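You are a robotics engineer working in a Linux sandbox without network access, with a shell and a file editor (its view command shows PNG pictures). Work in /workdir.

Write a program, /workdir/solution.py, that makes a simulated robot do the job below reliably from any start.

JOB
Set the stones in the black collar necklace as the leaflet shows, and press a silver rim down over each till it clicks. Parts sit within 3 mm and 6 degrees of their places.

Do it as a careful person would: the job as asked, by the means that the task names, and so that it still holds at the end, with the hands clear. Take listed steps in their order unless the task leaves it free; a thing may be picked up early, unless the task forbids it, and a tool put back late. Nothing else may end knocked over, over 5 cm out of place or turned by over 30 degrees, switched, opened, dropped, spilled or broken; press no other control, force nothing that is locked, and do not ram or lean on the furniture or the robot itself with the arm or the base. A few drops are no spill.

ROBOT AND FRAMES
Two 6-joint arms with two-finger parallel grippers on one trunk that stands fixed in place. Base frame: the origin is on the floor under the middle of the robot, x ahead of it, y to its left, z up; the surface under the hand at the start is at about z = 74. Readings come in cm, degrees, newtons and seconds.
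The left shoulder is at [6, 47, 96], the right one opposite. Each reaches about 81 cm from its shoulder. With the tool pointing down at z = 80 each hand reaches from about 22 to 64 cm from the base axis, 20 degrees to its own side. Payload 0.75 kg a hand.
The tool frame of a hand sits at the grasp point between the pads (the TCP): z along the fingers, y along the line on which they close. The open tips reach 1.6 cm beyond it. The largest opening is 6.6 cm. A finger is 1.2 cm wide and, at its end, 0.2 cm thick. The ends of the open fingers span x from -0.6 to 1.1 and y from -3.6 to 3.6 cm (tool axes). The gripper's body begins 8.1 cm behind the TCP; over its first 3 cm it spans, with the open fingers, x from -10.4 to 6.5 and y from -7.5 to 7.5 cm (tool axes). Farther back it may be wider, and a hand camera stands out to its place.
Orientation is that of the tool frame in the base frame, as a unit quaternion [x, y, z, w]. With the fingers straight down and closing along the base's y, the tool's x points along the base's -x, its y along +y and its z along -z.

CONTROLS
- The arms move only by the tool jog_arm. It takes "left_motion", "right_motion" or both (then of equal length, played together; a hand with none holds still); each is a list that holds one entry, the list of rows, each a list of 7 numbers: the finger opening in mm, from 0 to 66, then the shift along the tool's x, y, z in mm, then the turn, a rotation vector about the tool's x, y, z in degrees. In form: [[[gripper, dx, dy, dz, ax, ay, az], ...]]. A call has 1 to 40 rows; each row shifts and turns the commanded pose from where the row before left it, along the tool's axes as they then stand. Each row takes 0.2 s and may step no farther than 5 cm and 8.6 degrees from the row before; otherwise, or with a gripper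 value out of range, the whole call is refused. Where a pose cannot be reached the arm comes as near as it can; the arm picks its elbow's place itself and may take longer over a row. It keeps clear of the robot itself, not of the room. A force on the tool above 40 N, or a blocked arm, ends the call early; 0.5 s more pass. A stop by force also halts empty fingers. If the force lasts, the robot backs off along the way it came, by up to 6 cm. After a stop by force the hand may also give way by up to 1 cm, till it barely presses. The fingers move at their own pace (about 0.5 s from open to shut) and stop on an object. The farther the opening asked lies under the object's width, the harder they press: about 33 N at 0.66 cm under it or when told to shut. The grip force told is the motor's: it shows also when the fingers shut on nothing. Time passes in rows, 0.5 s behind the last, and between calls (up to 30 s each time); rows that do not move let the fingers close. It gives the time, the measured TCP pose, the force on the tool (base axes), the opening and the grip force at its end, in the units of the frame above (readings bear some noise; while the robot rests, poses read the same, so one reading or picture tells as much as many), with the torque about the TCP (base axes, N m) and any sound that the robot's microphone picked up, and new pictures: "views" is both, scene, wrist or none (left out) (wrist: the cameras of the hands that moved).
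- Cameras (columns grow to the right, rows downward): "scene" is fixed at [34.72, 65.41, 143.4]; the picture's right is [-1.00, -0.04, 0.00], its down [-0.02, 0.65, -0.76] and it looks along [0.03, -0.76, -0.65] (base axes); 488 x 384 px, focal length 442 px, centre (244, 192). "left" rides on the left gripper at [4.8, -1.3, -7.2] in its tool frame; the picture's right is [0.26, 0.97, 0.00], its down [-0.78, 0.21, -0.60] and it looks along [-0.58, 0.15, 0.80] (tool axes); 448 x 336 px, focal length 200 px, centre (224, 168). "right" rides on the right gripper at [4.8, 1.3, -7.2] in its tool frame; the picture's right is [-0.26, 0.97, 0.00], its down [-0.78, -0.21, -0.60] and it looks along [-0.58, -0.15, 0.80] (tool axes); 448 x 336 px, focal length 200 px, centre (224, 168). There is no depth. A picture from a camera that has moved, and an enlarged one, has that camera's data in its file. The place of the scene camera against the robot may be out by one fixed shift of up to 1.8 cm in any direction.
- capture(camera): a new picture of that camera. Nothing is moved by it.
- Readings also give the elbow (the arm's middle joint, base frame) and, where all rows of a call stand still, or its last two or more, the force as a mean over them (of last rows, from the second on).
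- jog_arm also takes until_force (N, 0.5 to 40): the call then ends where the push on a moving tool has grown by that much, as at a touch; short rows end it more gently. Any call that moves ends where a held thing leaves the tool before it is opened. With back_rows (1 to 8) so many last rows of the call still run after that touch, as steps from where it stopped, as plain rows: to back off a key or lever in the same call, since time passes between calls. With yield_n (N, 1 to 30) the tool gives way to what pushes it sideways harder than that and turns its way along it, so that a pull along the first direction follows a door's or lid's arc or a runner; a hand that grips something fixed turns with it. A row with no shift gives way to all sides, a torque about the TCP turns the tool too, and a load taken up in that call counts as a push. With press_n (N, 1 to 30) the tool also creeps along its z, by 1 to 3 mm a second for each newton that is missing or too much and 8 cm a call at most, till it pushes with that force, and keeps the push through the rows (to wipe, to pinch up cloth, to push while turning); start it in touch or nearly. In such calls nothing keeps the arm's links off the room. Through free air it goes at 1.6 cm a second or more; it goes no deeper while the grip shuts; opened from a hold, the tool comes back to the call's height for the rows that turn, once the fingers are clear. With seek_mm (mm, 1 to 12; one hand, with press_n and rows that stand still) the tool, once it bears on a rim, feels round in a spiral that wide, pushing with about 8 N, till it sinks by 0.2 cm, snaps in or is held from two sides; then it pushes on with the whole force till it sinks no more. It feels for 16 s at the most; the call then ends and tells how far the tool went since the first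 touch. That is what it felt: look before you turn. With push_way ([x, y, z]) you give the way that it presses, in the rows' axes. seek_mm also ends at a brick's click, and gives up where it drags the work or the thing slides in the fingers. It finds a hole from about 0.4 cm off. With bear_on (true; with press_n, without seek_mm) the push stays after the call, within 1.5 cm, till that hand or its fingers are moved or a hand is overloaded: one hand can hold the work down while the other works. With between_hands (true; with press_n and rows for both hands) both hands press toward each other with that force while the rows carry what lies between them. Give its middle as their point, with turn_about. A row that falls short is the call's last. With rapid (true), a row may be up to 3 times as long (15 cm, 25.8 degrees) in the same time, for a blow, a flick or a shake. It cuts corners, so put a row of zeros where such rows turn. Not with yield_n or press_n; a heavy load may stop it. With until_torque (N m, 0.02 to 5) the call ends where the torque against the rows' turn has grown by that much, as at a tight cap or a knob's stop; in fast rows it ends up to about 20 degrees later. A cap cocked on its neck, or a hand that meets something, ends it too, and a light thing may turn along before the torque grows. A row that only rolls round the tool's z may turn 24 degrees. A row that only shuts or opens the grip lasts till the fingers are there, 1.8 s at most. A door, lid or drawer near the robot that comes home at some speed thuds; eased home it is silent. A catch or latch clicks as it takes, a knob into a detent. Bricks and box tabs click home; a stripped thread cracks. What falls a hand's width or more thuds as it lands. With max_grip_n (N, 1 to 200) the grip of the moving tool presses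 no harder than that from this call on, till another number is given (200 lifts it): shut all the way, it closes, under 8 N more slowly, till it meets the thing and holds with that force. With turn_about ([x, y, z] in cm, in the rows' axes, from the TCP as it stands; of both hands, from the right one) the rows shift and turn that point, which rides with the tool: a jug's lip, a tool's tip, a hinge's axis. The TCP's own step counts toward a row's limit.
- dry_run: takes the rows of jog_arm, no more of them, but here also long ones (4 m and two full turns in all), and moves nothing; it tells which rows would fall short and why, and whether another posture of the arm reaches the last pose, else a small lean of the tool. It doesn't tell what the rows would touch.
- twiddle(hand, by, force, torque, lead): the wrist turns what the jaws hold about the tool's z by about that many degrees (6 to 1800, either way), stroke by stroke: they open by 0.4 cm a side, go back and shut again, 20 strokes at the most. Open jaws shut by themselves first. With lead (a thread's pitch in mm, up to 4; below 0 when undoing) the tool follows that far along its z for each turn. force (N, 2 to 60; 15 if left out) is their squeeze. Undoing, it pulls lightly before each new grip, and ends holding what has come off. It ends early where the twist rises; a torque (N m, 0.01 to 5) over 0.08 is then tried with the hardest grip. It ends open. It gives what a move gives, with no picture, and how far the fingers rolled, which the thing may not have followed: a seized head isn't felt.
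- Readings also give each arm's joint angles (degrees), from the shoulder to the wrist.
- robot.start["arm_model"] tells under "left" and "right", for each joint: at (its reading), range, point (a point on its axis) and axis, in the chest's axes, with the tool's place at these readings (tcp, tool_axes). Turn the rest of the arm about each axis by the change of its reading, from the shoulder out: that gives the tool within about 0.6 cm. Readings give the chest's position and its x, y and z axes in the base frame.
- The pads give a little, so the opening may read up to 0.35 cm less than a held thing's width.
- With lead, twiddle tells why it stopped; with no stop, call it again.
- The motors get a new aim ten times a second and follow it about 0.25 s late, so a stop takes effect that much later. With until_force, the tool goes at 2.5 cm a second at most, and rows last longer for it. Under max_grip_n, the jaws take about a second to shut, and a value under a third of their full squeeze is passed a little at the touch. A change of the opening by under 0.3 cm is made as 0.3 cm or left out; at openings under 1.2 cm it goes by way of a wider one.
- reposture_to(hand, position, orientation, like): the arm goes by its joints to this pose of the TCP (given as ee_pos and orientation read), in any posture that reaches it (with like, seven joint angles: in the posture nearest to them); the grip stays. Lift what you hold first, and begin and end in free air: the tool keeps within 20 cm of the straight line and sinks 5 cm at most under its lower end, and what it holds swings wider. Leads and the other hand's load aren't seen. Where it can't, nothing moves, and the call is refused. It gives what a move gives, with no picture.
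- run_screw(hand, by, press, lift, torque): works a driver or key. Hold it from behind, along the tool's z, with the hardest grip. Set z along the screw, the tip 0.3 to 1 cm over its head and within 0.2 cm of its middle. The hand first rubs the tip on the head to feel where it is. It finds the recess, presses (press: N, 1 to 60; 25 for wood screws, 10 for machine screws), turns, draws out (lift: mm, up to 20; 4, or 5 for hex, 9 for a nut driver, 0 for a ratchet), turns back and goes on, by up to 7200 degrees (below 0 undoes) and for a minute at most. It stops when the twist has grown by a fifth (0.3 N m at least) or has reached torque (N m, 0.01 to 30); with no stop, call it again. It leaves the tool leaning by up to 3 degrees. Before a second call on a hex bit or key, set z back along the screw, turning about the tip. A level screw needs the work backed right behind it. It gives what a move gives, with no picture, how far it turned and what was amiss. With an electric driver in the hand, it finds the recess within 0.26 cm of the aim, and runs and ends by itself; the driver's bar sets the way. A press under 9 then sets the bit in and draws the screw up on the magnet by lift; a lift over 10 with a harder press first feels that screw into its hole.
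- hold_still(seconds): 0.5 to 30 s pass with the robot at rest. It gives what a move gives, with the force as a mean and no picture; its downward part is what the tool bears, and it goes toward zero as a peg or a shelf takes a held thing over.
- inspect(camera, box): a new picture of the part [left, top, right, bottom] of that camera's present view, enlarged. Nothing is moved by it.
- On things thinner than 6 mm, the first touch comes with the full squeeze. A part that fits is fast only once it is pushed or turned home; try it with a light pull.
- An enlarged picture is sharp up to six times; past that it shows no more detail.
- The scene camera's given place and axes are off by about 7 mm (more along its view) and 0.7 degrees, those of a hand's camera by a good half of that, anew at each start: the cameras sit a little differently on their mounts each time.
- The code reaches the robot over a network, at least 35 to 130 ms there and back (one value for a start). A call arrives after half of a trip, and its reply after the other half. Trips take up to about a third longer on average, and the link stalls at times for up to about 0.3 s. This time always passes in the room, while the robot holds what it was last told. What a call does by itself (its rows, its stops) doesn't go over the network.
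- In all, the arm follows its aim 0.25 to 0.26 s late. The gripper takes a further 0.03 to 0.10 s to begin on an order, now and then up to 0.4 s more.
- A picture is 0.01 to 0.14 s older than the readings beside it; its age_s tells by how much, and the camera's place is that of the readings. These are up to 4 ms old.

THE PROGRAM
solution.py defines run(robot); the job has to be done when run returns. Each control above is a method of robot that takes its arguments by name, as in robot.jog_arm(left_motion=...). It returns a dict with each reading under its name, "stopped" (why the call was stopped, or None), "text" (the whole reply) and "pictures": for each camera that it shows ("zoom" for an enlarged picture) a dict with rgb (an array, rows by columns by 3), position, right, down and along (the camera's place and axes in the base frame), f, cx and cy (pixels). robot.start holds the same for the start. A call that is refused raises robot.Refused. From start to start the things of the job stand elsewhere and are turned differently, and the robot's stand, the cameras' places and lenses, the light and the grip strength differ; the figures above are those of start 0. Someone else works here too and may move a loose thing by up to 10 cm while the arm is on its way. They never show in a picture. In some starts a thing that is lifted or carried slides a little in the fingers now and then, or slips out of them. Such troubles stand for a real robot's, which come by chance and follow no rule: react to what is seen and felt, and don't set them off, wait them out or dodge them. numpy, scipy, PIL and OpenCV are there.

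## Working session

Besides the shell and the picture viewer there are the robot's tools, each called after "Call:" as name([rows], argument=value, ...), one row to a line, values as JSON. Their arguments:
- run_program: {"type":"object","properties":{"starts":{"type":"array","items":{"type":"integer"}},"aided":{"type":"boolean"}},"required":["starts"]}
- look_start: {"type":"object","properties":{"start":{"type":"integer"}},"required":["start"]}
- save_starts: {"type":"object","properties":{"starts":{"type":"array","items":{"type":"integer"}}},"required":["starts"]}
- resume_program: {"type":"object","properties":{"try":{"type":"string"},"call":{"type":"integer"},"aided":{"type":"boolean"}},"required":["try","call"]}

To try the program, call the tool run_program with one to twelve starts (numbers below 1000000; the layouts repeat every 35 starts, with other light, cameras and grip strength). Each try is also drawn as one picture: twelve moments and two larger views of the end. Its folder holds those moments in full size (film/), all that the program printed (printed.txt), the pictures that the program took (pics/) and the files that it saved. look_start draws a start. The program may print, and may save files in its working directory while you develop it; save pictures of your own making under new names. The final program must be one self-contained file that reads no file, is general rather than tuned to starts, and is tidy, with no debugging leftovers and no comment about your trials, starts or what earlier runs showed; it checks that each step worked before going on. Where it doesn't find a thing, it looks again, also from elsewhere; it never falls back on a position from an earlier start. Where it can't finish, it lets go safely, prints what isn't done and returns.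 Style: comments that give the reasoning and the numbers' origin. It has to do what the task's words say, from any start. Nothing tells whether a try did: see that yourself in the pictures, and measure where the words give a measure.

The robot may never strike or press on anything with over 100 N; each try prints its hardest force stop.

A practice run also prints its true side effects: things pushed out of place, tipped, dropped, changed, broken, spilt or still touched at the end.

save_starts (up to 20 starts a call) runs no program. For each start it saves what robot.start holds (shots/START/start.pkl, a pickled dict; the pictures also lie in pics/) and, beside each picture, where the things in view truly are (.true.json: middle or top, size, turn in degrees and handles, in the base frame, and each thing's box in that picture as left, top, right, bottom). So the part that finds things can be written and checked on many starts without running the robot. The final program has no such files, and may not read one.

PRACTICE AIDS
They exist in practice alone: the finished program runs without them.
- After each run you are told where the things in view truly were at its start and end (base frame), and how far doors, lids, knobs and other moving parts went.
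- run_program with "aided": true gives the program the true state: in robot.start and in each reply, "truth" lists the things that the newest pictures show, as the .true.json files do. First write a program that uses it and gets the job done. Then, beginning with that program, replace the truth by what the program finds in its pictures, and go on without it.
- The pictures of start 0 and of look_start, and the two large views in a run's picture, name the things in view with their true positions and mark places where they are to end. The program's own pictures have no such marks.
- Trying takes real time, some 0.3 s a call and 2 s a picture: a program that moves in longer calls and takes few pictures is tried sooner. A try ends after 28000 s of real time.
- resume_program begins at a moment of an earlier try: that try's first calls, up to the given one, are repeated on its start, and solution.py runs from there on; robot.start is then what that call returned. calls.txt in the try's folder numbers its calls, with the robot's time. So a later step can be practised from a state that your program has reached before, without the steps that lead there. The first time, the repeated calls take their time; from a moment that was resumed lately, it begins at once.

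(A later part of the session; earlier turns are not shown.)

```bash
cd /workdir/dev; cat src/20_vision.py src/25_shapes.py
```

```text
# ---------------------------------------------------------------- pictures and outline fitting
# Everything is found by laying the outline of a known shape over a picture. An outline is a tuple of
# points, their tangents and the length that each point stands for. A pose is (position, axes).
ORIGIN = np.zeros(3), np.eye(3)


def shifted(pose, twist):
    """The pose shifted (cm) and turned about its own origin (degrees), both in base axes."""
    return pose[0] + twist[:3], rotation(twist[3:]) @ pose[1]


def twist_between(pose, other):
    return np.r_[other[0] - pose[0], rotation_vector(other[1] @ pose[1].T)]


def compose(outer, inner):
    return outer[0] + outer[1] @ inner[0], outer[1] @ inner[1]


def relative(outer, pose):
    return outer[1].T @ (pose[0] - outer[0]), outer[1].T @ pose[1]


def polyline(points, spacing):
    """Outline along the straight pieces between the points."""
    pieces = []
    for a, b in zip(points[:-1], points[1:]):
        a, b = np.asarray(a, float), np.asarray(b, float)
        n = int(np.ceil(np.linalg.norm(b - a) / spacing))
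        pieces.append((a + np.outer((np.arange(n) + .5) / n, b - a), np.tile(unit(b - a), (n, 1)),
                       np.full(n, np.linalg.norm(b - a) / n)))
    return joined(pieces)


def circle(centre, radius, spacing):
    n = int(np.ceil(2 * np.pi * radius / spacing))
    a = (np.arange(n) + .5) * 2 * np.pi / n
    return (centre + radius * np.c_[np.cos(a), np.sin(a), 0 * a], np.c_[-np.sin(a), np.cos(a), 0 * a],
            np.full(n, 2 * np.pi * radius / n))


def joined(outlines):
    return tuple(np.concatenate(column) for column in zip(*outlines))


def only(outline, keep):
    return tuple(column[keep] for column in outline)


def placed(outline, pose):
    return outline[0] @ pose[1].T + pose[0], outline[1] @ pose[1].T, outline[2]


def lookup(image, pixels):
    """Values of an image between its pixels; pixels has the shape (rows, columns, 2)."""
    return cv2.remap(image, pixels.astype(np.float32), None, cv2.INTER_LINEAR, borderMode=cv2.BORDER_REPLICATE)


class Picture:
    """A picture with its camera's pose and a mask of what the fingers leave free."""

    def __init__(self, shot, pose):
        self.rgb = np.ascontiguousarray(shot["rgb"])
        self.focal = shot["f"]
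        self.centre = np.array([shot["cx"], shot["cy"]]) - .5
        self.pose = pose
        self.smooth = cv2.GaussianBlur(self.rgb.astype(np.float32), (0, 0), .8)
        self.free = np.zeros(self.rgb.shape[:2], np.uint8)
        self.free[3:-3, 3:-3] = 1
        self.fields = {}

    def block(self, corners):
        """Mask out the convex hull of these points."""
        pixels = np.clip(self.project(corners), -2e4, 2e4).astype(np.int32)
        cv2.fillConvexPoly(self.free, cv2.convexHull(pixels), 0)

    def project(self, points):
        v = (points - self.pose[0]) @ self.pose[1]
        return v[..., :2] / np.maximum(v[..., 2:], .3) * self.focal + self.centre

    def ray(self, pixel):
        v = (np.asarray(pixel, float) - self.centre) / self.focal
        return unit(np.concatenate([v, np.ones(v.shape[:-1] + (1,))], -1) @ self.pose[1].T)

    def at_height(self, pixel, z):
        ray = self.ray(pixel)
        return self.pose[0] + ray * (z - self.pose[0][2]) / np.minimum(ray[..., 2:], -1e-3)

    def scale(self, point):
        """Pixels per cm at that point."""
        return self.focal / max((point - self.pose[0]) @ self.pose[1][:, 2], .3)

    def shows(self, points):
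        u, v = np.clip(self.project(points), 0, np.array(self.free.shape[::-1]) - 1).round().astype(int).T
        return self.free[v, u] > 0

    def trace(self, outline):
        """Pixels, unit normals and lengths (pixels) of an outline."""
        pixels = self.project(outline[0])
        along = (self.project(outline[0] + .01 * outline[1]) - pixels) * 100
        return pixels, unit(along)[:, ::-1] * [1, -1], np.linalg.norm(along, axis=1) * outline[2]

    def edges(self, pixels, normals, reach):
        """The best edge within reach along each normal: its offset and its contrast (0 for none)."""
        steps = np.arange(-np.ceil(reach) - 1, np.ceil(reach) + 1.1, .5)
        line = pixels[:, None] + steps[:, None] * normals[:, None]
        along = normals[:, None, ::-1] * [1, -1]
        profile = sum(lookup(self.smooth, line + k * along) for k in (-1.5, 0, 1.5)) / 3
        slope = np.linalg.norm(profile[:, 2:] - profile[:, :-2], axis=2) / (profile.mean((1, 2))[:, None] + 20)
        before, middle, after = slope[:, :-2], slope[:, 1:-1], slope[:, 2:]
        steps = steps[2:-2]
        merit = np.sqrt(np.minimum(middle, .3)) * np.exp(-(steps / reach) ** 2) * (middle >= before) * (middle > after)
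        best = np.arange(len(pixels)), merit.argmax(1)
        a, b, c = before[best], middle[best], after[best]
        offsets = steps[best[1]] + .25 * np.clip((a - c) / (a - 2 * b + c - 1e-9), -1, 1)
        return offsets, np.where(merit[best] > 0, b, 0)

    def field(self, cell):
        """Edge directions as doubled angles on a grid of so many pixels: near 1 in size on a clear edge."""
        if cell not in self.fields:
            tone = cv2.GaussianBlur(np.log(self.smooth + 20), (0, 0), .6 * cell)
            dx, dy = (cv2.Sobel(tone, cv2.CV_32F, *d, scale=cell / 8)[::cell, ::cell] for d in ((1, 0), (0, 1)))
            doubled = np.dstack([(dx * dx - dy * dy).sum(2), 2 * (dx * dy).sum(2)])
            size = np.linalg.norm(doubled, axis=2)
            # Only what stands out against its surroundings counts, so soft shadows drop out.
            self.fields[cell] = doubled / (size + .025 ** 2 + .6 * cv2.GaussianBlur(size, (0, 0), 2))[..., None]
        return self.fields[cell] * self.free[::cell, ::cell, None]

    def scores(self, outlines, reach, cell):
        """For each outline a map of the edge length that it covers when shifted by up to reach pixels."""
        n, field = int(np.ceil(reach / cell)), self.field(cell)
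        limit = np.array(field.shape[1::-1]) + n
        field = np.pad(field, ((2 * n, 2 * n), (2 * n, 2 * n), (0, 0)))
        for outline in outlines:
            pixels, normals, lengths = self.trace(outline)
            cells = np.round(pixels / cell).astype(int)
            near = ((cells >= -n) & (cells < limit)).all(1)
            if not near.any():
                yield np.zeros((2 * n + 1, 2 * n + 1))
                continue
            cells, (x, y) = cells[near], normals[near].T
            low, high = cells.min(0), cells.max(0) + 1
            template = np.zeros((*(high - low)[::-1], 2), np.float32)
            np.add.at(template, tuple((cells - low).T[::-1]), np.c_[x * x - y * y, 2 * x * y] * lengths[near, None])
            yield cv2.matchTemplate(field[low[1] + n:high[1] + 3 * n, low[0] + n:high[0] + 3 * n], template, cv2.TM_CCORR)

    def slide(self, outline_at, poses, reach, cell):
        """Each pose shifted across the view, by up to reach cm, to where it fits best: (score, pose), best first."""
        found = []
        maps = self.scores([outline_at(pose) for pose in poses], reach * self.scale(poses[0][0]), cell)
        for (position, axes), scores in zip(poses, maps):
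            shift = (np.array(cv2.minMaxLoc(scores)[3]) - len(scores) // 2) * cell
            found.append((scores.max(), (position + self.pose[1][:, :2] @ shift / self.scale(position), axes)))
        return sorted(found, key=lambda entry: -entry[0])

    def levelled(self, middle, half_width, scale):
        """The view round a point as if the camera looked straight down, with so many pixels to the cm there."""
        size, height = int(2 * half_width * scale), self.pose[0][2] - middle[2]
        axes = turn(0, 180)
        centre = size / 2 - (middle - self.pose[0]) @ axes[:, :2] * scale
        grid = np.stack(np.meshgrid(*[np.arange(size) + .5] * 2), -1)
        pixels = self.project(self.pose[0] + np.dstack([(grid - centre) / scale, np.full((size, size), height)]) @ axes.T)
        rgb = cv2.GaussianBlur(self.rgb, (0, 0), max(.4 * self.scale(middle) / scale, .1))
        level = Picture(dict(rgb=lookup(rgb, pixels), f=scale * height, cx=centre[0], cy=centre[1]), (self.pose[0], axes))
        level.free = cv2.erode(lookup(self.free, pixels), np.ones((3, 3)))
        return level


@dataclass
class Fit:
    pose: tuple
    information: np.ndarray  # of the twist, from the edges alone
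    length: float            # cm of outline in view
    matched: float           # cm of it that lie on an edge


def align(picture, outline_at, pose, spread, reaches, expected=None):
    """Pull a rigid outline onto the picture's edges; spread is how far (cm, degrees) it may lie from expected."""
    expected = expected or pose
    prior = np.diag(1 / np.square(spread)) if np.ndim(spread) == 1 else np.linalg.inv(spread)
    for reach in reaches:
        outline = outline_at(pose)
        outline = only(outline, picture.shows(outline[0]))
        if len(outline[0]) < 8:
            return Fit(pose, np.zeros((6, 6)), 0, 0)
        pixels, normals, lengths = picture.trace(outline)
        offsets, contrast = picture.edges(pixels, normals, reach)
        local = (outline[0] - picture.pose[0]) @ picture.pose[1]
        pull = np.c_[normals, -(normals * local[:, :2]).sum(1) / local[:, 2]] * picture.focal / local[:, 2:]
        pull = pull @ picture.pose[1].T
        slopes = np.c_[pull, np.radians(np.cross(outline[0] - pose[0], pull))]
        # Edge errors hang together over some 20 pixels, so that length counts as one sample of 0.5 pixels.
        clear = contrast ** 2 / (contrast ** 2 + .03 ** 2)
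        trust = clear * lengths / 20 / .5 ** 2
        off, twist = twist_between(expected, pose), np.zeros(6)
        for _ in range(4):
            miss = offsets - slopes @ twist
            weights = trust / (1 + (miss / max(.6, reach / 3)) ** 2) ** 2
            information = slopes.T @ (slopes * weights[:, None])
            twist = np.linalg.solve(information + prior, slopes.T @ (weights * offsets) - prior @ off)
        pose = shifted(pose, twist)
    near = np.exp(-((offsets - slopes @ twist) / max(1.2, reach / 2)) ** 2)
    scale = picture.scale(pose[0])
    return Fit(pose, information, lengths.sum() / scale, (clear * near * lengths).sum() / scale)

# ---------------------------------------------------------------- the work's shapes
# All measured in enlarged pictures. The collar's frame lies on the board's top under the middle of the wooden
# disc that the collar is laid round; its x points to the disc's key, away from the cups.
BOARD_THICK, BOARD_MIDDLE, BOARD_HALF = 1.1, np.array([-3.5, 0]), np.array([12., 28])
PLATE_TOP, CUP_FLOOR, DISC_TOP, CUP_TOP = .32, .4, .45, .8
DISC_RADIUS, CUP_CIRCLE, CUP_WALL = 6., 8., .19
CUP_ANGLES = (0, 27, 51.45, 73.95)
STONE_RADII = (1.3, 1.1, .95, .8)


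def on_collar(angle, radius, z):
    a = np.radians(angle)
    return np.stack([-radius * np.cos(a), radius * np.sin(a), z + 0 * a], -1)


def collar_outline():
    key = [[6.1, 1.43, DISC_TOP], [7, 1.43, DISC_TOP], [7, -1.43, DISC_TOP], [6.1, -1.43, DISC_TOP]]
    angles = np.linspace(-75, 75, 61)
    edge = on_collar(angles, np.interp(abs(angles), range(0, 76, 15), (9.96, 9.92, 9.8, 9.7, 9.58, 9.41)), PLATE_TOP)
    end = np.array([[-.79, 8.62, PLATE_TOP], [.6, 6.87, PLATE_TOP]])
    pieces = [polyline(points, .3) for points in (key, np.vstack([end[::-1] * [1, -1, 1], edge, end]))]
    disc = circle([0, 0, DISC_TOP], DISC_RADIUS, .3)
    pieces.append(only(disc, disc[0][:, 0] < 0))
    for angle, radius in zip(CUP_ANGLES, STONE_RADII):
        pieces += [circle(on_collar(a, CUP_CIRCLE, CUP_TOP), radius + CUP_WALL, .25) for a in {angle, -angle}]
    return joined(pieces)


COLLAR = collar_outline()


class Kind:
    """A turned part, given by its profile as (radius, height) corners; its frame lies in the middle of its base."""

    def __init__(self, name, size, profile, creases, hue=None):
        self.name, self.size, self.hue = name, size, hue
        self.profile, self.creases = np.array(profile), creases
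        self.radius, self.height = self.profile.max(0)
        self.solid = np.zeros((150, 200), np.uint8)  # the section, in tenths of a mm
        cv2.fillPoly(self.solid, [np.round(np.vstack([self.profile * [-1, 1], self.profile[::-1]]) * 100).astype(int)
                                  if hue else np.round(self.profile * 100).astype(int)], 1)
        self.solid = cv2.erode(self.solid, np.ones((3, 3)))
        self.solid[0] = 0
        self.views = {}

    def view(self, angle):
        """The outline for an eye in the x-z plane, that many degrees off the axis."""
        if angle not in self.views:
            eye = turn(1, angle)[:, 2]
            pieces = [circle([0, 0, self.profile[i, 1]], self.profile[i, 0], .12) for i in self.creases]
            # A smooth face draws a line where it turns away from the eye.
            for a, b in zip(self.profile[:-1], self.profile[1:]):
                if b[1] - a[1] > .3 and abs(b[0] - a[0]) < .01 and eye[0] > .1:
                    pieces += [polyline([[0, s * a[0], a[1]], [0, s * b[0], b[1]]], .12) for s in (1, -1)]
            if self.hue:
                stretch = np.array([self.radius - LEDGE] * 2 + [self.height - SHOULDER_HEIGHT])
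                points, tangents, lengths = placed(circle(0, 1, .12), (0, turn(1, np.degrees(np.arctan2(*(eye / stretch)[::2])))))
                dome = (points * stretch + [0, 0, SHOULDER_HEIGHT], unit(tangents * stretch),
                        lengths * np.linalg.norm(tangents * stretch, axis=1))
                pieces.append(only(dome, points[:, 2] > .15))
            outline = joined(pieces)
            sight = outline[0][:, None] + np.arange(.04, 3.5, .03)[:, None] * eye
            radius, height = np.hypot(sight[..., 0], sight[..., 1]), sight[..., 2]
            hidden = self.solid[np.clip(height * 100, 0, 149).astype(int), np.clip(radius * 100, 0, 199).astype(int)]
            self.views[angle] = only(outline, ~hidden.any(1))
        return self.views[angle]

    def outline(self, pose, eye):
        sight = eye - pose[0] - pose[1][:, 2] * self.height / 2
        angle = 3 * int(round(angle_between(sight, pose[1][:, 2]) / 3))
        return placed(self.view(angle), (pose[0], axes_along(pose[1][:, 2], sight)))

    def hull(self, pose, margin=0.):
        """Points whose convex hull holds the part."""
        rings = [circle([0, 0, z], self.radius + margin, .5)[0] for z in (-margin, self.height + margin)]
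        return np.vstack(rings) @ pose[1].T + pose[0]


def axes_along(z, toward=(1., .01, .02)):
    """Axes with this z, and with x as near to the other direction as can be."""
    y = unit(np.cross(z, toward))
    return np.stack([np.cross(y, z), y, z], -1)


SHOULDER_HEIGHT, LEDGE, RIM_HEIGHT = .72, .2, .9


def stone(name, size, hue):
    r, height = STONE_RADII[size], (1.3, 1.2, 1.2, 1.1)[size]
    a = np.radians(np.arange(0, 91, 10))
    dome = np.c_[(r - LEDGE) * np.cos(a), SHOULDER_HEIGHT + (height - SHOULDER_HEIGHT) * np.sin(a)]
    return Kind(name + " stone", size, [(r - .12, 0), (r, .11), (r, SHOULDER_HEIGHT), *dome], range(4), hue)


def rim(name, size):
    r = STONE_RADII[size]
    profile = [(r + .275, 0), (r + .4, 0), (r + .4, .85), (r + .35, RIM_HEIGHT), (r - .15, RIM_HEIGHT), (r - .15, .7),
               (r + .2, .6)]
    return Kind(name + " rim", size, profile, (0, 1, 3, 4, 5))


# The leaflet's colours from the middle cup outward, with their hue on OpenCV's scale of 180.
STONES = [stone("large purple", 0, 143), stone("medium teal", 1, 88), stone("small red", 2, 178),
          stone("tiny blue", 3, 115)]
SPARES = [stone("medium yellow", 1, 22), stone("small green", 2, 65)]
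RIMS = [rim(name, size) for size, name in enumerate(("large", "medium", "small", "tiny"))]
```

```bash
cd /workdir/dev; cat src/30_arm.py src/35_room.py
```

```text
# ---------------------------------------------------------------- one arm
# A joint stands still while its aim lies within this many degrees of it (friction over stiffness, measured
# as half the lost motion when the joint is reversed).
FRICTION = np.array([.15, 1.13, .46, .13, .24, .23])
# What the joints may lie off their corrected readings (degrees): the wrist has play that no reading shows.
PLAY = np.array([.1, .1, .1, .4, .4, .4])
STIFFNESS = np.array([43, 265, 227, 10.4, 37, 10.4])  # N m per radian, from the force told against the lag
WIDE = 6.6


class Halted(Exception):
    """A move ended early."""


def camera_pose(shot):
    axes = np.array([shot["right"], shot["down"], shot["along"]]).T
    return np.array(shot["position"], float), Rotation.from_matrix(axes).as_matrix()


def sag(side, q):
    """How far (degrees) the weight of the links pulls each joint past its aim; fitted to the readings at rest."""
    reach = np.stack(links(side, q)[:3], -2)[..., :2] - SHOULDER[side][:2]
    shoulder = np.linalg.norm(reach, axis=-1) @ [.0178, .015, .007]
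    return shoulder[..., None] * np.eye(6)[1] + .35 * np.eye(6)[2]


class Arm:
    """Poses are true ones as far as they are known: the joints' readings are corrected by self.offsets."""

    def __init__(self, robot, side):
        self.robot, self.side = robot, side
        self.offsets, self.bias = np.zeros(6), np.zeros(6)
        self.opening = WIDE
        self.read(robot.start)
        self.mount = relative(forward(side, self.q), camera_pose(robot.start["pictures"][side]))
        self.aim = self.q - sag(side, self.q)

    def read(self, reply):
        self.reply, self.width = reply, reply[self.side + "_width"]
        q = np.array(reply[self.side + "_joint angles"])[REAL_JOINTS]
        pose = np.array(reply[self.side + "_ee_pos"]), Rotation.from_quat(reply[self.side + "_orientation"]).as_matrix()
        # Joints and pose are both rounded; weighted by their rounding errors they give the joints more finely.
        weights = 1 / np.array([.004] * 3 + [.033] * 3)
        system = np.vstack([jacobian(self.side, q) * weights[:, None], np.eye(6) / .03])
        misses = np.r_[twist_between(forward(self.side, q), pose) * weights, np.zeros(6)]
        self.q = q + np.linalg.lstsq(system, misses, rcond=None)[0]

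    @property
    def pose(self):
        return forward(self.side, self.q + self.offsets)

    @property
    def lag(self):
        """How far each joint's aim pulls ahead of it."""
        return self.aim + sag(self.side, self.q) - self.bias - self.q

    def joints_for(self, pose):
        return inverse(self.side, *pose) - self.offsets

    def restart(self, q):
        """Go by the joints; unlike rows, this tells the robot its aim outright."""
        position, axes = forward(self.side, q)
        self.read(self.robot.reposture_to(hand=self.side, position=position.tolist(), like=np.insert(q, 2, 0).tolist(),
                                          orientation=Rotation.from_matrix(axes).as_quat().tolist()))
        self.aim = q

    def send(self, aims, **options):
        """Take the aim through these joint angles, one row each unless a row would be too long."""
        rows, last = [], self.aim
        for aim in aims:
            for n in range(1, 99):
                position, axes = forward(self.side, np.linspace(last, aim, n + 1))
                shifts = np.einsum("nji,nj->ni", axes[:-1], np.diff(position, axis=0)) * 10
                turns = rotation_vector(np.swapaxes(axes[:-1], 1, 2) @ axes[1:])
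                if np.linalg.norm(shifts, axis=1).max() < 49 and np.linalg.norm(turns, axis=1).max() < 8.5:
                    break
            rows += np.c_[np.full(n, self.opening * 10), shifts, turns].tolist()
            last = aim
        for first in range(0, len(rows), 40):
            self.read(self.robot.jog_arm(**{self.side + "_motion": [rows[first:first + 40]]}, **options))
            why = self.reply["stopped"] or next((key for key in self.reply if "out of reach" in key), None)
            if why:
                self.aim = self.q.copy()
                raise Halted(why)
        self.aim = last

    def follow(self, path):
        """Run along these joint angles, each joint's aim leading by its friction. Ends within some mm."""
        steps = np.diff(np.vstack([self.q, path]), axis=0)
        lead = np.empty_like(path)
        last = np.clip(self.lag, -FRICTION, FRICTION)
        for i, step in enumerate(steps):
            lead[i] = last = np.where(abs(step) > .01, np.sign(step) * FRICTION, last)
        aims = path - sag(self.side, path) + lead + self.bias * [0, 1, 0, 0, 0, 0]
        # At rest no joint is left pulling, or it would creep on; only the shoulder stays ready to go down.
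        rest = aims[-1] - lead[-1] + FRICTION * [0, .7, 0, 0, 0, 0]
        self.send([*aims, aims[-1], aims[-1], rest])
        self.bias = np.where(abs(steps[-1]) > .01, aims[-1] + sag(self.side, self.q) - self.q - lead[-1], self.bias)

    def ease(self, goal, touching=False, pace=.25):
        """Bring the TCP straight to a near goal. The commanded orientation has coarse steps, so it is left as it is;
        the shift is chosen such that the joints which friction lets go of take the TCP there."""
        way = goal - self.pose[0]
        moves = jacobian(self.side, self.q + self.offsets)[:3]
        position, axes = forward(self.side, self.aim)
        per_shift = np.linalg.inv(jacobian(self.side, self.aim))[:, :3]
        lag, before = self.lag, self.q
        rows = int(np.linalg.norm(way) / pace) + 1
        moved, aims = np.zeros(6), []
        for row in range(1, rows + 1):
            shift = np.zeros(3)
            for _ in range(150):
                pull = lag + per_shift @ shift
                slide = pull - np.clip(pull, -FRICTION, FRICTION)
                miss = way * row / rows - moves @ (moved + slide)
                if miss @ miss < .01 ** 2:
                    break
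                shift += .4 * miss
            lag, moved, position = pull - slide, moved + slide, position + shift
            aims.append(inverse(self.side, position, axes))
        self.send([*aims, aims[-1]])
        if touching:
            return
        # A joint that moved is at the edge of its friction, and none can be past it.
        lag = np.where(abs(self.q - before) > .04 + .2 * FRICTION * [0, .2, 1, 0, 0, 0],
                       np.sign(self.q - before) * FRICTION, np.clip(self.lag, -FRICTION, FRICTION))
        self.bias += .6 * (self.lag - lag)

    def push(self, newtons):
        """Set each joint's pull such that the fingertips press straight down with that force, and not sideways."""
        motion = jacobian(self.side, self.q + self.offsets)
        lever = motion[2] + np.cross(np.radians(motion[3:].T), self.pose[1][:, 2] * TIP_Z)[:, 2]
        pulls = np.degrees(-newtons * np.degrees(lever) / 100 / STIFFNESS)
        # The shoulder has to slide for the force to rise or to go, so it needs its friction on top.
        pulls[1] += FRICTION[1] * (1 if newtons else -.7)
        self.send([*self.aim + np.outer([.35, .7, 1, 1, 1], pulls - self.lag)])

    def grip(self, opening):
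        self.opening = min(opening, WIDE)
        self.send([self.aim] * 3)

    def look(self, point, half_height, margin=.08):
        """An enlarged picture that shows at least so many cm round the point, the fingers masked with that margin."""
        full = self.robot.start["pictures"][self.side]
        size = np.array(full["rgb"].shape[1::-1])
        local = relative(compose(self.pose, self.mount), (point, np.eye(3)))[0]
        # Past six times there is no more detail.
        half = size / 2 * np.clip(half_height * full["f"] / local[2] / (size[1] / 2), 1 / 6, 1)
        middle = np.clip(local[:2] / local[2] * full["f"] + [full["cx"], full["cy"]], half, size - half)
        box = np.round(np.r_[middle - half, middle + half]).astype(int).tolist()
        shot = self.robot.inspect(camera=self.side, box=box)["pictures"]["zoom"]
        # The camera's told place is out by a shift that doesn't turn with the hand, so it is taken from the joints.
        tool = self.pose
        picture = Picture(shot, compose(tool, self.mount))
        picture.q, picture.tool = self.q, tool
        if margin:
            for side in (1, -1):
                corners = np.vstack([finger_section(side, self.width, back, margin) for back in (0, 7)])
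                picture.block(corners @ tool[1].T + tool[0])
        return picture

    def doubt(self, point):
        """Covariance of the pose in which a thing at that point is seen, from the play in the joints."""
        motion = jacobian(self.side, self.q)
        motion[:3] += np.cross(np.radians(motion[3:].T), point - self.pose[0]).T
        return motion @ np.diag(PLAY ** 2) @ motion.T + np.diag([.03 ** 2] * 3 + [.1 ** 2] * 3)
# ---------------------------------------------------------------- what stands where, and room for the hand
@dataclass(eq=False)
class Part:
    kind: Kind
    pose: tuple
    cup: object = None      # the cup that it sits in or on, once it is home
    failures: int = 0

    @property
    def axis(self):
        return self.pose[1][:, 2]

    @property
    def middle(self):
        return self.pose[0] + self.axis * self.kind.height / 2

    @property
    def tilt(self):
        return angle_between(self.axis, UP)


@dataclass(eq=False)
class Cup:
    size: int
    angle: float
    stone: Part = None
    rim: Part = None

    def pose(self, collar, z):
        return compose(collar, (on_collar(self.angle, CUP_CIRCLE, z), np.eye(3)))


def hand_points(opening):
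    """Points on the fingers and on the low edges of the gripper's body, in the tool frame."""
    points = []
    for side in (1, -1):
        for back in (0, .3, .6, 1, 1.5, 2.2, 3.2, 4.5, 6):
            inner_back, outer_back, inner_front, outer_front = finger_section(side, opening, back)
            points += [inner_back, inner_front, *np.linspace(outer_back, outer_front, 4)]
    points += [[x, y, -8.1] for x in (-10.4, 6.5) for y in np.linspace(-7.5, 7.5, 13)]
    return np.array(points + [[x, y, -16] for x in (-10.4, 9) for y in (-7.5, 7.5)])


def above(across, up):
    """Distance to a thing that reaches down to the table, from the distances to its side and to its top."""
    return np.where((across > 0) & (up > 0), np.hypot(across, up), np.maximum(across, up))


class Room:
    def __init__(self, collar):
        self.collar = collar
        self.parts = []
        self.cups = [Cup(size, angle) for size, a in enumerate(CUP_ANGLES) for angle in sorted({a, -a})]

    def local(self, points):
        return (points - self.collar[0]) @ self.collar[1]

    def beside_board(self, points):
        """Distance from the board's edge, below zero on the board."""
        return (abs(self.local(points)[..., :2] - BOARD_MIDDLE) - BOARD_HALF).max(-1)

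    def ground(self, point):
        return self.collar[0][2] - BOARD_THICK * (self.beside_board(point) > 0)

    def before_leaflet(self, points):
        """The leaflet rises from just behind the board and leans back by 28 degrees; a lamp stands to its left."""
        x, y, z = np.moveaxis(self.local(points), -1, 0)
        return BOARD_MIDDLE[0] + BOARD_HALF[0] + .5 + np.where(y < 24, .46 * (z + BOARD_THICK), 0) - x

    def posts(self, without=()):
        """Everything on the table and the board as upright cylinders: x, y, top and radius."""
        posts = [(*self.collar[0] + DISC_TOP * UP, 10)]
        posts += [(*cup.pose(self.collar, CUP_TOP)[0], STONE_RADII[cup.size] + CUP_WALL)
                  for cup in self.cups if cup not in without]
        for part in self.parts:
            if part in without:
                continue
            kind = part.kind
            if kind.hue and part.tilt < 10:
                posts += [(*part.pose[0] + SHOULDER_HEIGHT * UP, kind.radius),
                          (*part.pose[0] + kind.height * UP, kind.radius - LEDGE - .1)]
            else:
                hull = kind.hull(part.pose)
                posts.append((*part.middle[:2], hull[:, 2].max(), np.linalg.norm((hull - part.middle)[:, :2], axis=1).max()))
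        return np.array(posts)

    def gaps(self, points, without=()):
        """Distance of points from the nearest thing that stands up from the ground beside them."""
        gaps = self.before_leaflet(points)
        low = points[..., 2] < self.collar[0][2] + 5
        near, posts = points[low], self.posts(without)
        gap = above(np.linalg.norm(near[:, None, :2] - posts[:, :2], axis=2) - posts[:, 3], near[:, 2:] - posts[:, 2])
        gaps[low] = np.minimum(gaps[low], gap.min(1))
        return gaps

    def headroom(self, poses):
        """How far the open hand stays from the leaflet and above all that lies about."""
        points = poses[0][..., None, :] + CORNERS @ np.swapaxes(poses[1], -1, -2)
        return np.minimum(self.before_leaflet(points), points[..., 2] - self.collar[0][2] - TALLEST).min(-1)


TALLEST = 2.4   # cm over the board: a large rim on its edge beside it, or any part lying on it, is no higher
CORNERS = np.array([[x, y, z] for xs, width, z in (((-.2, .9), 3.6, TIP_Z), ((-10.4, 6.5), 7.5, -8.1), ((-10.4, 9), 7.5, -16))
                    for x in xs for y in (width, -width)])


def strain(q):
    """How awkward a posture is; infinite where the arm can't take it or follows its aim badly."""
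    _, shoulder, elbow, forearm, wrist, roll = np.moveaxis(q, -1, 0)
    with np.errstate(invalid="ignore"):
        # Nearly stretched, or with the wrist nearly straight, small steps of the hand need large ones of the joints.
        fine = (shoulder < 67) & (elbow > 34) & (elbow < 165) & (abs(forearm) < 100) & (wrist > 18) & (wrist < 120) \
            & (abs(roll) < 168)
    cost = (np.maximum(60 - elbow, 0) / 15) ** 2 + (np.maximum(35 - wrist, 0) / 12) ** 2 + (forearm / 70) ** 2 \
        + (np.maximum(abs(roll) - 150, 0) / 20) ** 2 + (np.maximum(elbow - 140, 0) / 15) ** 2
    return np.where(fine, cost, np.inf)


def effort(q, other):
    """About the seconds that the arm takes between two postures."""
    return (abs(q - other) * [1.5, 1.5, 1.5, 1, 1, 1]).max(-1) / 40


def route(arm, room, start, goal):
    """Joint angles along a free way on which the TCP goes straight if it can, or None."""
    q = np.linspace(start, goal, 21)
    position, axes = forward(arm.side, q + arm.offsets)
    line = np.linspace(position[0], position[-1], 21)
    need = min(room.headroom((position[[0, -1]], axes[[0, -1]])).min() - .3, 1)
    for share, rise in ((1, 0), (1, 2), (.5, 3), (0, 3), (.5, 6), (0, 6), (0, 10)):
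        way = position + share * (line - position) + rise * np.sin(np.linspace(0, np.pi, 21))[:, None] * UP
        path = arm.joints_for((way, axes))
        with np.errstate(invalid="ignore"):
            smooth = abs(np.diff(path, axis=0)).max() < 25 and path[:, 2].min() > min(start[2], goal[2], 32) - 1 \
                and (path > Q_MIN + 2).all() and (path < Q_MAX - 2).all() and path[:, 4].min() > min(start[4], 12) - 1
        if smooth and room.headroom((way, axes)).min() > need:
            # Rows of at most 3.5 cm and 7.5 degrees.
            turns = np.linalg.norm(rotation_vector(np.swapaxes(axes[:-1], 1, 2) @ axes[1:]), axis=1)
            rows = np.r_[0, np.cumsum(np.maximum(np.linalg.norm(np.diff(way, axis=0), axis=1) / 3.5, turns / 7.5) + 1e-6)]
            at = np.linspace(0, rows[-1], int(np.ceil(rows[-1])) + 1)[1:]
            return np.stack([np.interp(at, rows, column) for column in path.T], 1)
    return None


def travel(arm, room, pose):
    """Through free air to a pose; where there is no direct way, by way of the arm drawn in."""
    goal = arm.joints_for(pose)
    path = route(arm, room, arm.q, goal)
    if path is None:
        drawn_in = np.r_[(arm.q[0] + goal[0]) / 2, 5, 105, 0, 60, (arm.q[5] + goal[5]) / 2]
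        legs = [route(arm, room, a, b) for a, b in ((arm.q, drawn_in), (drawn_in, goal))]
        if any(leg is None for leg in legs):
            raise Halted("no free way")
        path = np.vstack(legs)
    arm.follow(path)


# In the hand camera's picture, this ray (column 224, row 70) passes well over the fingertips.
CLEAR_RAY = unit([0, -.49, 1])


def views(arm, room, point, distance, headroom=1.):
    """Postures from which the camera sees a point at that distance: joints, tool poses, sight lines and strain."""
    heading, lean = (grid.ravel() for grid in np.meshgrid(np.arange(0, 360, 12), np.arange(-54, 43, 6)))
    axes = tool_axes(heading, lean)
    sight = axes @ arm.mount[1] @ CLEAR_RAY
    position = point - distance * sight - axes @ arm.mount[0]
    q = arm.joints_for((position, axes))
    cost = np.where(room.headroom((position, axes)) > headroom, strain(q), np.inf)
    good = np.isfinite(cost)
    return q[good], list(zip(position[good], axes[good])), sight[good], cost[good]
```

```bash
cd /workdir/dev; cat src/40_calibrate.py src/50_find.py src/60_plan.py; cat xsetup.py x16.py
```

```text
# ---------------------------------------------------------------- calibration
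def finger_outline(opening):
    """The edges that the camera sees against the table: the fingers' ends and the two edges that run back."""
    pieces = []
    for side in (1, -1):
        inner_back, _, inner_front, outer_front = finger_section(side, opening, 0)
        far = finger_section(side, opening, 2)
        pieces.append(polyline([far[0], inner_back, inner_front, outer_front, far[3]], .08))
    return joined(pieces)


def fit_mount(arm):
    """Correct the camera's place on the hand by where it sees the fingertips; says whether it found them."""
    tips = compose(arm.pose, (TIP_Z * UP, np.eye(3)))[0]
    picture = arm.look(tips, 3.6, margin=0)
    outline = finger_outline(arm.width)
    position, axes = picture.tool
    guesses = [(position + depth * picture.pose[1][:, 2], axes) for depth in (-.8, -.4, 0, .4, .8)]
    guess = picture.slide(lambda pose: placed(outline, pose), guesses, 1.3, 3)[0][1]
    fit = align(picture, lambda pose: placed(outline, pose), guess, [1, 1, 1, .4, .4, .4], (8, 5, 3, 2, 2))
    if fit.matched < .75 * fit.length or fit.length < 6:
        return False
    arm.mount = relative(fit.pose, picture.pose)
    return True


def collar_at(pose):
    return placed(COLLAR, pose)


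def search_collar(picture, middle, reach, turns):
    """The collar in a picture, within reach of a point and turned by one of these angles, or None."""
    level = picture.levelled(middle, reach + 11, 8)
    guesses = [(middle + height * UP, turn(2, angle)) for angle in turns for height in (-1, 0, 1)]
    scale = picture.scale(middle)
    fits = [align(picture, collar_at, guess, [1, 1, 1, 4, 4, 4], (.5 * scale, .4 * scale, .25 * scale, .15 * scale, 3, 2, 2))
            for _, guess in level.slide(collar_at, guesses, reach, 2)[:3]]
    best = max(fits, key=lambda fit: fit.matched)
    return best if best.matched > max(.6 * best.length, 20) else None


def calibrate(arms, room, sightings):
    """Find the joints' offsets and the collar's pose that explain all sightings (arm, picture, fit) best."""
    seen = []
    for arm, picture, fit, doubt in sightings:
        weights = np.linalg.cholesky(np.linalg.inv(np.linalg.inv(fit.information) + doubt)).T
        seen.append((arms.index(arm), picture.q, relative(picture.pose, fit.pose), weights))
    offsets = [arm.offsets for arm in arms]

    def misses(x):
        collar = x[:3], turn(2, x[3])
        # The task gives the table's height, and says that the wrist is out by degrees and the rest by less.
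        out = [[(x[2] - TABLE_GUESS - BOARD_THICK) / .3], x[4:] / np.tile([1, 1, 1, 3, 3, 3], len(arms))]
        for i, q, in_camera, weights in seen:
            camera = compose(forward(arms[i].side, q + x[4 + 6 * i:10 + 6 * i]), arms[i].mount)
            out.append(weights @ twist_between(compose(camera, in_camera), collar))
        return np.concatenate(out)

    first = np.r_[room.collar[0], rotation_vector(room.collar[1])[2], *offsets]
    x = least_squares(misses, first, loss="soft_l1", f_scale=2, max_nfev=12).x
    room.collar = x[:3], turn(2, x[3])
    for i, arm in enumerate(arms):
        arm.offsets = x[4 + 6 * i:10 + 6 * i]


TABLE_GUESS = 74.
# ---------------------------------------------------------------- finding the parts
def refit(picture, kind, pose, reach, spread):
    """The part's pose in a close picture, when it lies within reach (cm) of this one."""
    def outline_at(at):
        return kind.outline(at, picture.pose[0])

    scale, sight = picture.scale(pose[0]), unit(pose[0] - picture.pose[0])
    guesses = [(pose[0] + depth * spread[2] * sight, pose[1]) for depth in (-1, 0, 1)]
    guess = picture.slide(outline_at, guesses, reach, max(2, int(.05 * scale)))[0][1]
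    return align(picture, outline_at, guess, spread, np.maximum(np.array([.12, .09, .06, .045, .03, .03]) * scale, 1.5))


def track_collar(arm, room, picture):
    """The collar as this picture shows it to this arm, the parts on it masked."""
    for part in room.parts:
        if part.cup:
            picture.block(part.kind.hull(part.pose, .05))
    scale = picture.scale(room.collar[0])
    guess = picture.slide(collar_at, [room.collar], 1, 2)[0][1]
    return align(picture, collar_at, guess, 2 * arm.doubt(room.collar[0]) + np.diag([.1, .1, .1, .1, .1, .3]) ** 2,
                 (.2 * scale, .12 * scale, 3, 2, 2), room.collar)
# ---------------------------------------------------------------- choosing a grasp
GRIP_HEIGHT = .5    # on the part's axis: within its straight wall and about at its centre of mass
TIP_GAP = .25       # the fingertips stay this far over the part's base, so that it can enter its cup
HEADINGS = np.arange(0, 360, 7.5)


def grip_point(part_pose):
    return part_pose[0] + GRIP_HEIGHT * part_pose[1][:, 2]


def rest_height(kind, tilt):
    """Height of the grip point over level ground that the part touches with this tilt."""
    radius, height = kind.profile.T
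    return (radius * abs(np.sin(np.radians(tilt))) + (GRIP_HEIGHT - height) * np.cos(np.radians(tilt))).max()


def pad_point(leans, depths):
    """Where the grip point goes in the tool frame: as far inside the pads as it can while, at each lean, the
    fingertips reach no more than the depth below it."""
    x, back = (grid.ravel() for grid in np.meshgrid(np.arange(-.2, .9, .02), np.arange(0, .7, .02)))
    inside = np.min([back, x - TIP_BACK + SLOPE_BACK * back, TIP_FRONT + SLOPE_FRONT * back - x], 0)
    merit = np.minimum(inside, .45) - .05 * (abs(x - .35) + back)
    for lean, depth in zip(np.radians(leans), depths):
        below = back * np.cos(lean) + np.maximum((x - TIP_BACK) * np.sin(lean), (x - TIP_FRONT) * np.sin(lean))
        merit -= 10 * np.maximum(below - depth, 0)
    best = merit.argmax()
    return np.array([x[best], 0, TIP_Z - back[best]])


def flop(arm, q):
    """Near 1 where the hand's weight doesn't hold the wrist to one side of its play, so that it may swing unseen."""
    _, wrist, tcp, axes = links(arm.side, q)
    elbow = links(arm.side, q)[0]
    moment = np.cross(tcp + axes @ [-2, 0, -10] - wrist, UP)
    forearm = unit(wrist - elbow)
    about = np.stack([forearm, unit(np.cross(forearm, axes[..., 2]))])
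    return np.exp(-((about * moment).sum(-1) / .8) ** 2).sum(0)


def stance_cost(arm, room, point, axes, pad, opening, without, ground):
    """What speaks against holding a grip point there with each of these tool axes; infinite where it can't be."""
    position = point - axes @ pad
    q = arm.joints_for((position, axes))
    cost = strain(q)
    good = np.flatnonzero(np.isfinite(cost))
    cost = np.where(np.isfinite(cost), cost, np.inf)
    if len(good):
        local = hand_points(opening)
        points = position[good, None] + local @ np.swapaxes(axes[good], 1, 2)
        gaps = room.gaps(points, without)
        board = above(room.beside_board(points), points[..., 2] - room.collar[0][2])
        body = local[:, 2] < -8
        floor = np.minimum(board, points[..., 2] - room.collar[0][2] + BOARD_THICK)
        fingers = np.minimum(gaps, board if ground < room.collar[0][2] - .5 else np.inf)[:, ~body].min(1)
        hand = np.minimum(gaps, floor)[:, body].min(1)
        cost[good] += np.where((fingers > -.05) & (hand > .15), 0, np.inf) + flop(arm, q[good]) * .7 \
            + 6 * np.exp(-np.maximum(fingers, -.05) / .15) + 5 * np.exp(-np.maximum(hand, 0) / .5)
    return cost


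HOVER = 3.5


@dataclass
class Plan:
    cost: float
    arm: Arm
    pick_axes: np.ndarray
    pad: np.ndarray
    opening: float
    place_axes: np.ndarray
    place_point: np.ndarray = None


def seat(part, cup):
    return CUP_FLOOR if part.kind.hue else PLATE_TOP


def plan_direct(arms, room, part, cup):
    """The best way to take a part that lies flat to its cup in one go, or None."""
    plans, kind = [], part.kind
    target = cup.pose(room.collar, seat(part, cup) + GRIP_HEIGHT)[0]
    for arm in arms:
        for lean in range(-36, 39, 3):
            axes = tool_axes(HEADINGS, lean)
            pad = pad_point([lean], [GRIP_HEIGHT - TIP_GAP])
            place = stance_cost(arm, room, target, axes, pad, 2 * kind.radius + .3, (part, cup, cup.stone), np.inf)
            if not np.isfinite(place).any():
                continue
            for spare in (1.2, .6):
                pick = stance_cost(arm, room, grip_point(part.pose), axes, pad, 2 * kind.radius + spare, (part,),
                                   room.ground(part.middle))
                cost = pick.min() + place.min() + ((lean - 22) / 30) ** 2 + (1.2 - spare) * 2
                if np.isfinite(cost):
                    plans.append(Plan(cost, arm, axes[pick.argmin()], pad, 2 * kind.radius + spare, axes[place.argmin()]))
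    return min(plans, key=lambda plan: plan.cost, default=None)
import pickle,time
np.set_printoptions(suppress=True,precision=2,linewidth=220)
OUT=open('out.txt','w',buffering=1); LOG=[]
def P(*a): print(*a,file=OUT)
def keep(tag,arm,pic,**k):
    LOG.append(dict(tag=tag,side=arm.side,shot=dict(rgb=pic.rgb,f=pic.focal,cx=pic.centre[0]+.5,cy=pic.centre[1]+.5),pose=pic.pose,free=np.packbits(pic.free),tool=pic.tool,q=pic.q,width=arm.width,**k))
def park(arm): return np.array([28,-42.*MIRROR[arm.side],97]),turn(1,180)
def setup(robot):
    arms=[Arm(robot,h) for h in MIRROR]; room=Room((np.array([56,0,75.1]),np.eye(3))); S=[]
    for a in arms:
        a.restart(inverse(a.side,*park(a))); a.grip(4.5); m=a.mount; ok=fit_mount(a); P('mount',ok,twist_between(m,a.mount))
    for a in arms:
        used=[]
        for i,dist in enumerate((42,34,26,20,20,17)):
            pt=room.collar[0]+room.collar[1]@[-2,0,.5]
            q,poses,sight,cost=views(a,room,pt,dist,4)
            if not len(q): P('no view',dist); continue
            cost=cost+.2*effort(q,a.q)+(angle_between(sight,-UP)/(45 if i else 25))**2
            if used: cost=cost-np.min([np.linalg.norm((q-u)*[1,1,1,1,1,.3],axis=1) for u in used],0)/15
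            k=cost.argmin(); travel(a,room,poses[k]); used.append(q[k]); t=time.process_time()
            pic=a.look(pt,11 if S else 24,.15)
            f=search_collar(pic,room.collar[0],4 if S else 22,np.arange(-6,7,3)+rotation_vector(room.collar[1])[2] if S else np.arange(0,360,5))
            if f is None: P('no collar'); keep('nocollar',a,pic); continue
            keep('collar',a,pic,fit=f.pose)
            P(a.side,dist,q[k].round(0),'%.0f/%.0f'%(f.matched,f.length),twist_between(room.collar,f.pose))
            if not S: room.collar=(f.pose[0],turn(2,rotation_vector(f.pose[1])[2]))
            S.append((a,pic,f,a.doubt(f.pose[0]))); calibrate(arms,room,S); P('   ',a.offsets,room.collar[0],'cpu %.1f'%(time.process_time()-t))
        travel(a,room,park(a))
    return arms,room
N=[0]; M=[0]
def snap(pic,outs,name):
    im=np.ascontiguousarray((255*(pic.rgb/255.)**.7).astype(np.uint8))
    for o in outs:
        for u in pic.project(o[0]):
            if 0<=u[0]<447 and 0<=u[1]<335: im[int(u[1]+.5),int(u[0]+.5)]=(0,255,0)
    N[0]+=1; cv2.putText(im,'%d %s'%(N[0],name),(3,14),0,.5,(255,0,0),1); cv2.imwrite('s%03d.png'%N[0],im[:,:,::-1]); return N[0]
def tr(a,p):
    T=[t for t in a.reply.get('truth',[]) if t['name'].startswith(p.kind.name.split()[0]) and t['name'].endswith(p.kind.name.split()[-1])]
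    return [(t['centre'],t['tilt']) for t in T if np.linalg.norm(np.array(t['centre'])-a.pose[0])<3]
KEYS=set()
def st(a):
    r=a.reply; h=a.side
    return 'F %s w %.2f %s %s'%(np.array(r.get(h+'_mean force',r[h+'_wrist_force'])).round(0),a.width,r.get('heard',''),(r['stopped'] or '')[28:60])
def down(a,room,pose):
    a.follow(route(a,room,a.q,a.joints_for(pose)))
def press(a,rows=3,**o):
    way=(a.pose[1].T@-UP).tolist(); q0=a.q.copy(); p0,R0=forward(a.side,a.aim); z0=a.pose[0]
    a.read(a.robot.jog_arm(**{a.side+'_motion':[[[a.opening*10,0,0,0,0,0,0]]*rows]},push_way=way,**o))
    a.aim=inverse(a.side,p0+a.pose[0]-z0,R0)
def do(arms,room,part,cup):
    pl=plan_direct(arms,room,part,cup); k=part.kind
    if pl is None: P(k.name,'no plan'); return False
    a=pl.arm; P('##',k.name,cup.angle,a.side,'cost %.1f'%pl.cost,'lean %.0f'%angle_between(pl.pick_axes[:,2],-UP),pl.pad)
    for o in arms:
        if o is not a and abs(o.pose[0][1])<35: travel(o,room,park(o))
    at=lambda R,h=0:(grip_point(part.pose)-R@pl.pad+h*UP,R)
    a.opening=pl.opening; travel(a,room,at(pl.pick_axes,4))
    for h in (1.3,.5):
        pic=a.look(part.middle,3); f=refit(pic,k,part.pose,1.2,[.4,.4,.4,1,1,1]); keep('pick',a,pic,fit=f.pose,kind=k.name)
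        part.pose=(f.pose[0],np.eye(3))
        if f.matched<.4*f.length: return False
        if h>1: down(a,room,at(pl.pick_axes,h))
    for h in (.5,0): a.ease(at(a.pose[1],h)[0])
    P(' fit %.2f z %.2f'%(f.matched/f.length,f.pose[0][2]),'err',at(a.pose[1])[0]-a.pose[0]); a.grip(2*k.radius-.8); held=relative(a.pose,part.pose); held[0][1]=0
    a.ease(a.pose[0]+.6*UP); down(a,room,(a.pose[0]+3*UP,a.pose[1]))
    pic=a.look(compose(a.pose,held)[0],2.5); f=refit(pic,k,compose(pic.tool,held),.4,[.1,.1,.1,1.5,1.5,1.5]); h0=held; held=relative(pic.tool,f.pose); P(' held %.2f'%(f.matched/f.length),twist_between(h0,held)); keep('held',a,pic,fit=f.pose,kind=k.name)
    S=dict(collar=room.collar); c=cup.pose(room.collar,1)[0]; o=arms[1-arms.index(a)]
    goal=lambda R,h:(cup.pose(S['collar'],.4+h)[0]-R@held[0],R)
    def measure(tag):
        b=a.pose[0]-goal(a.pose[1],0)[0]; s=st(a); t=tr(a,part)
        pic=a.look(c,6); pose=compose(pic.tool,held); keep('place',a,pic,fit=pose,kind=k.name); pic.block(k.hull(pose,.05)); fc=track_collar(a,room,pic); S['collar']=fc.pose
        e=a.pose[0]-goal(a.pose[1],0)[0]
        if tag not in('high','near'): P(' %-5s'%tag,e,'d',(e-b).round(2),'%.1f'%(fc.matched/fc.length),s if tag not in('near','hover') else '',t[:1])
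        return e
    travel(a,room,goal(pl.place_axes,3.5)); measure('high'); down(a,room,goal(pl.place_axes,1.4 if k.hue else 2.0)); measure('near')
    for i in range(5):
        a.ease(goal(a.pose[1],.75 if k.hue else .85)[0]); e=measure('hover')
        if np.hypot(*e[:2])<.08 and e[2]<1: break
    if not k.hue:
        a.ease(goal(a.pose[1],.25)[0],touching=True); e=measure('down')
        for F in (3,6,9,12,15,18,21,24,27):
            try: a.push(F)
            except Halted as h: pass
            P('   push',F,a.pose[0]-goal(a.pose[1],0)[0],st(a),tr(a,part)[:1])
            if 'heard' in a.reply or a.reply['stopped']: break
        e=measure('end')
        for i in range(2): a.push(0); P('   unload',a.pose[0]-goal(a.pose[1],0)[0],st(a))
    a.grip(2*k.radius+.4); P(' open',a.pose[0]-goal(a.pose[1],0)[0],tr(a,part))
    a.ease(a.pose[0]+.9*UP,touching=True); P(' up',a.pose[0]-goal(a.pose[1],0)[0],tr(a,part)); down(a,room,(a.pose[0]+3*UP,a.pose[1]))
    part.cup=cup; part.pose=cup.pose(room.collar,seat(part,cup))
    if k.hue: cup.stone=part
    return True
def run(robot):
    arms,room=setup(robot); K={k.name.replace(' rim',' silver rim'):k for k in STONES+RIMS+SPARES}
    for t in robot.start['truth']:
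        if t['name'] in K: k=K[t['name']]; p=Part(k,(np.array(t['centre'])-k.height/2*UP,np.eye(3))); p.flat=t['tilt']<3; room.parts.append(p)
    try:
      for k in STONES+RIMS:
        for cup in room.cups:
            if cup.size==k.size and cup.angle<=0 and (cup.stone is None)==bool(k.hue):
                for p in room.parts:
                    if p.kind is k and p.flat and not p.cup:
                        try:
                            if do(arms,room,p,cup): break
                        except Halted as h:
                            P('HALT',h); p.flat=False
                            for a in arms: a.grip(4)
    finally: pickle.dump(LOG,open('log.pkl','wb'))
    for a in arms: travel(a,room,park(a))
```

```bash
cd /workdir/dev; cat x17.py; cat core.py truth.py vis.py sm.py pm.py; ls ../runs | tail -30; ls ../shots/0 ../shots/0/pics
```

```text
def pushv(a,newtons,g,base):
    motion = jacobian(a.side, a.q + a.offsets)
    lever = motion[2] + np.cross(np.radians(motion[3:].T), a.pose[1][:, 2] * TIP_Z)[:, 2]
    pulls = np.degrees(-newtons * np.degrees(lever) / 100 / STIFFNESS)
    pulls[1] = pulls[1]*g+FRICTION[1] * (1 if newtons else -.7)
    step=pulls-a.lag
    if base is not None: step=step+(base-a.q)*[1,0,0,1,1,1]
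    a.send([*a.aim + np.outer([.35, .7, 1, 1, 1], step)])
def run(robot):
    arms,room=setup(robot)
    for a in arms:
        for g,anch in ((1,0),(1.3,0),(1.6,0),(1,1),(1.3,1)):
            pt=room.collar[0]+[0,0,DISC_TOP]; R=tool_axes(HEADINGS,30); pad=np.array([TIP_BACK,0,TIP_Z])
            c=strain(a.joints_for((pt-R@pad,R)))+2*flop(a,a.joints_for((pt-R@pad,R))); R=R[np.nanargmin(np.where(np.isfinite(c),c,1e9))]
            a.opening=2; travel(a,room,(pt-R@pad+3.5*UP,R)); f=track_collar(a,room,a.look(pt,12)); c0=f.pose[0]; pt=c0+DISC_TOP*UP
            a.follow(route(a,room,a.q,a.joints_for((pt-R@pad+.7*UP,R)))); a.ease(pt-a.pose[1]@pad+.3*UP); a.ease(pt-a.pose[1]@pad-.1*UP,touching=True)
            hd=unit(R[:2,2]); rad=unit((pt-SHOULDER[a.side])[:2]); out=[]
            try:
                pushv(a,3,g,None); base=a.q.copy() if anch else None; p0=a.pose[0]
                for F in (10,20,20,20,0):
                    pushv(a,F,g,base); d=a.pose[0]-p0; W=np.array(a.reply.get(a.side+'_mean force',a.reply[a.side+'_wrist_force']))
                    out.append('%d: r%.2f t%.2f z%.2f Fr%.0f Fz%.0f'%(F,d[:2]@rad,np.cross(rad,d[:2]),d[2],W[:2]@rad,W[2]))
            except Halted as h: out.append('STOP'); a.restart(a.joints_for((a.pose[0]+3*UP,R)))
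            a.follow(route(a,room,a.q,a.joints_for((c0+DISC_TOP*UP-R@pad+3.5*UP,R)))); f=track_collar(a,room,a.look(pt,12)); d=f.pose[0]-c0; room.collar=(room.collar[0]+d*[1,1,0],room.collar[1])
            P('##',a.side,g,anch,'hd %.0f'%np.degrees(np.arcsin(np.cross(rad,hd))),' | '.join(out),'board r%.2f t%.2f'%(d[:2]@rad,np.cross(rad,d[:2])))
        travel(a,room,park(a))
import glob,os
_d=os.path.dirname(__file__)
for _f in sorted(glob.glob(_d+'/src/[0-8]*.py')): exec(compile(open(_f).read(),_f,'exec'))
np.set_printoptions(suppress=True,precision=3,linewidth=220)
import json,glob
def truth(s):
    T={}
    for c in ('scene','left','right'):
        for t in json.load(open(f'/workdir/shots/{s}/pics/000_{c}.true.json'))['things']:
            T[(t['name'],tuple(t['centre']))]=t
    return list(T.values())
if __name__=='__main__':
    import collections
    for s in range(35):
        T=truth(s)
        print(s,len(T),' | '.join(f"{''.join(w[:2] for w in t['name'].split())} {t['centre'][0]:.0f},{t['centre'][1]:.0f},{t['centre'][2]:.1f}"+(f" T{t['tilt']}" if t['tilt'] else '') for t in T))
    print(collections.Counter((t['name'],tuple(t['size'])) for s in range(35) for t in truth(s)))
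from core import *
def draw(pic,outlines,s=2,cols=((0,255,0),(255,0,255),(0,255,255))):
    im=cv2.resize((pic.rgb*(.6+.4*pic.free[...,None])).astype(np.uint8),None,fx=s,fy=s,interpolation=cv2.INTER_CUBIC)
    for o,c in zip(outlines,cols*10):
        for u in pic.project(o[0]):
            if abs(u).max()<3000: cv2.circle(im,(int((u[0]+.5)*s*16-8),int((u[1]+.5)*s*16-8)),14,c,-1,cv2.LINE_AA,4)
    return im
def campose(c): return np.array(c['position'],float),Rotation.from_matrix(np.array([c['right'],c['down'],c['along']]).T).as_matrix()

def unpack(e):
    p=Picture(e['shot'],e['pose']); p.free=np.unpackbits(e['free']).reshape(p.free.shape); p.tool=e['tool']; p.q=e['q']; return p
import sys,glob,cv2; sys.path.insert(0,'/workdir/dev')
from mont import mont
# usage: sm.py rundir cols scale first last   (montage of the program's own sNNN.png)
d=sys.argv[1]; a,b=int(sys.argv[4]),int(sys.argv[5])
mont([cv2.imread(f)[:,:,::-1] for f in sorted(glob.glob(d+'/s[0-9]*.png')) if a<=int(f.split('/')[-1][1:4])<=b],int(sys.argv[2]),'/workdir/dev/m.png',float(sys.argv[3]))
import sys,glob,cv2; sys.path.insert(0,'/workdir/dev')
from mont import mont
# usage: pm.py rundir cols scale idx...
d=sys.argv[1]; cols=int(sys.argv[2]); sc=float(sys.argv[3]); fs=sorted(glob.glob(d+'/pics/*.png'))
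sel=[f for i in sys.argv[4:] for f in fs if int(f.split('/')[-1].split('_')[0])==int(i)] if len(sys.argv)>4 else [f for f in fs if '/000_' not in f]
ims=[]
for f in sel:
    im=cv2.imread(f)[:,:,::-1].copy(); cv2.putText(im,f.split('/')[-1][:-4],(3,14),0,0.5,(255,255,0),1); ims.append(im)
mont(ims,cols,'/workdir/dev/m.png',sc)
010_start12
010_start16
010_start25
010_start3
011_start12
012_start12
013_start12
014_start12
015_start12
015_start25
016_start0
016_start1
016_start12
016_start21
016_start24
016_start31
017_start21
018_start13
018_start17
019_start13
020_start13
020_start26
020_start32
021_start13
021_start32
022_start13
022_start17
022_start32
023_start13
023_start17
../shots/0:
pics
start.pkl

../shots/0/pics:
000_left.json
000_left.png
000_left.true.json
000_right.json
000_right.png
000_right.true.json
000_scene.json
000_scene.png
000_scene.true.json
```

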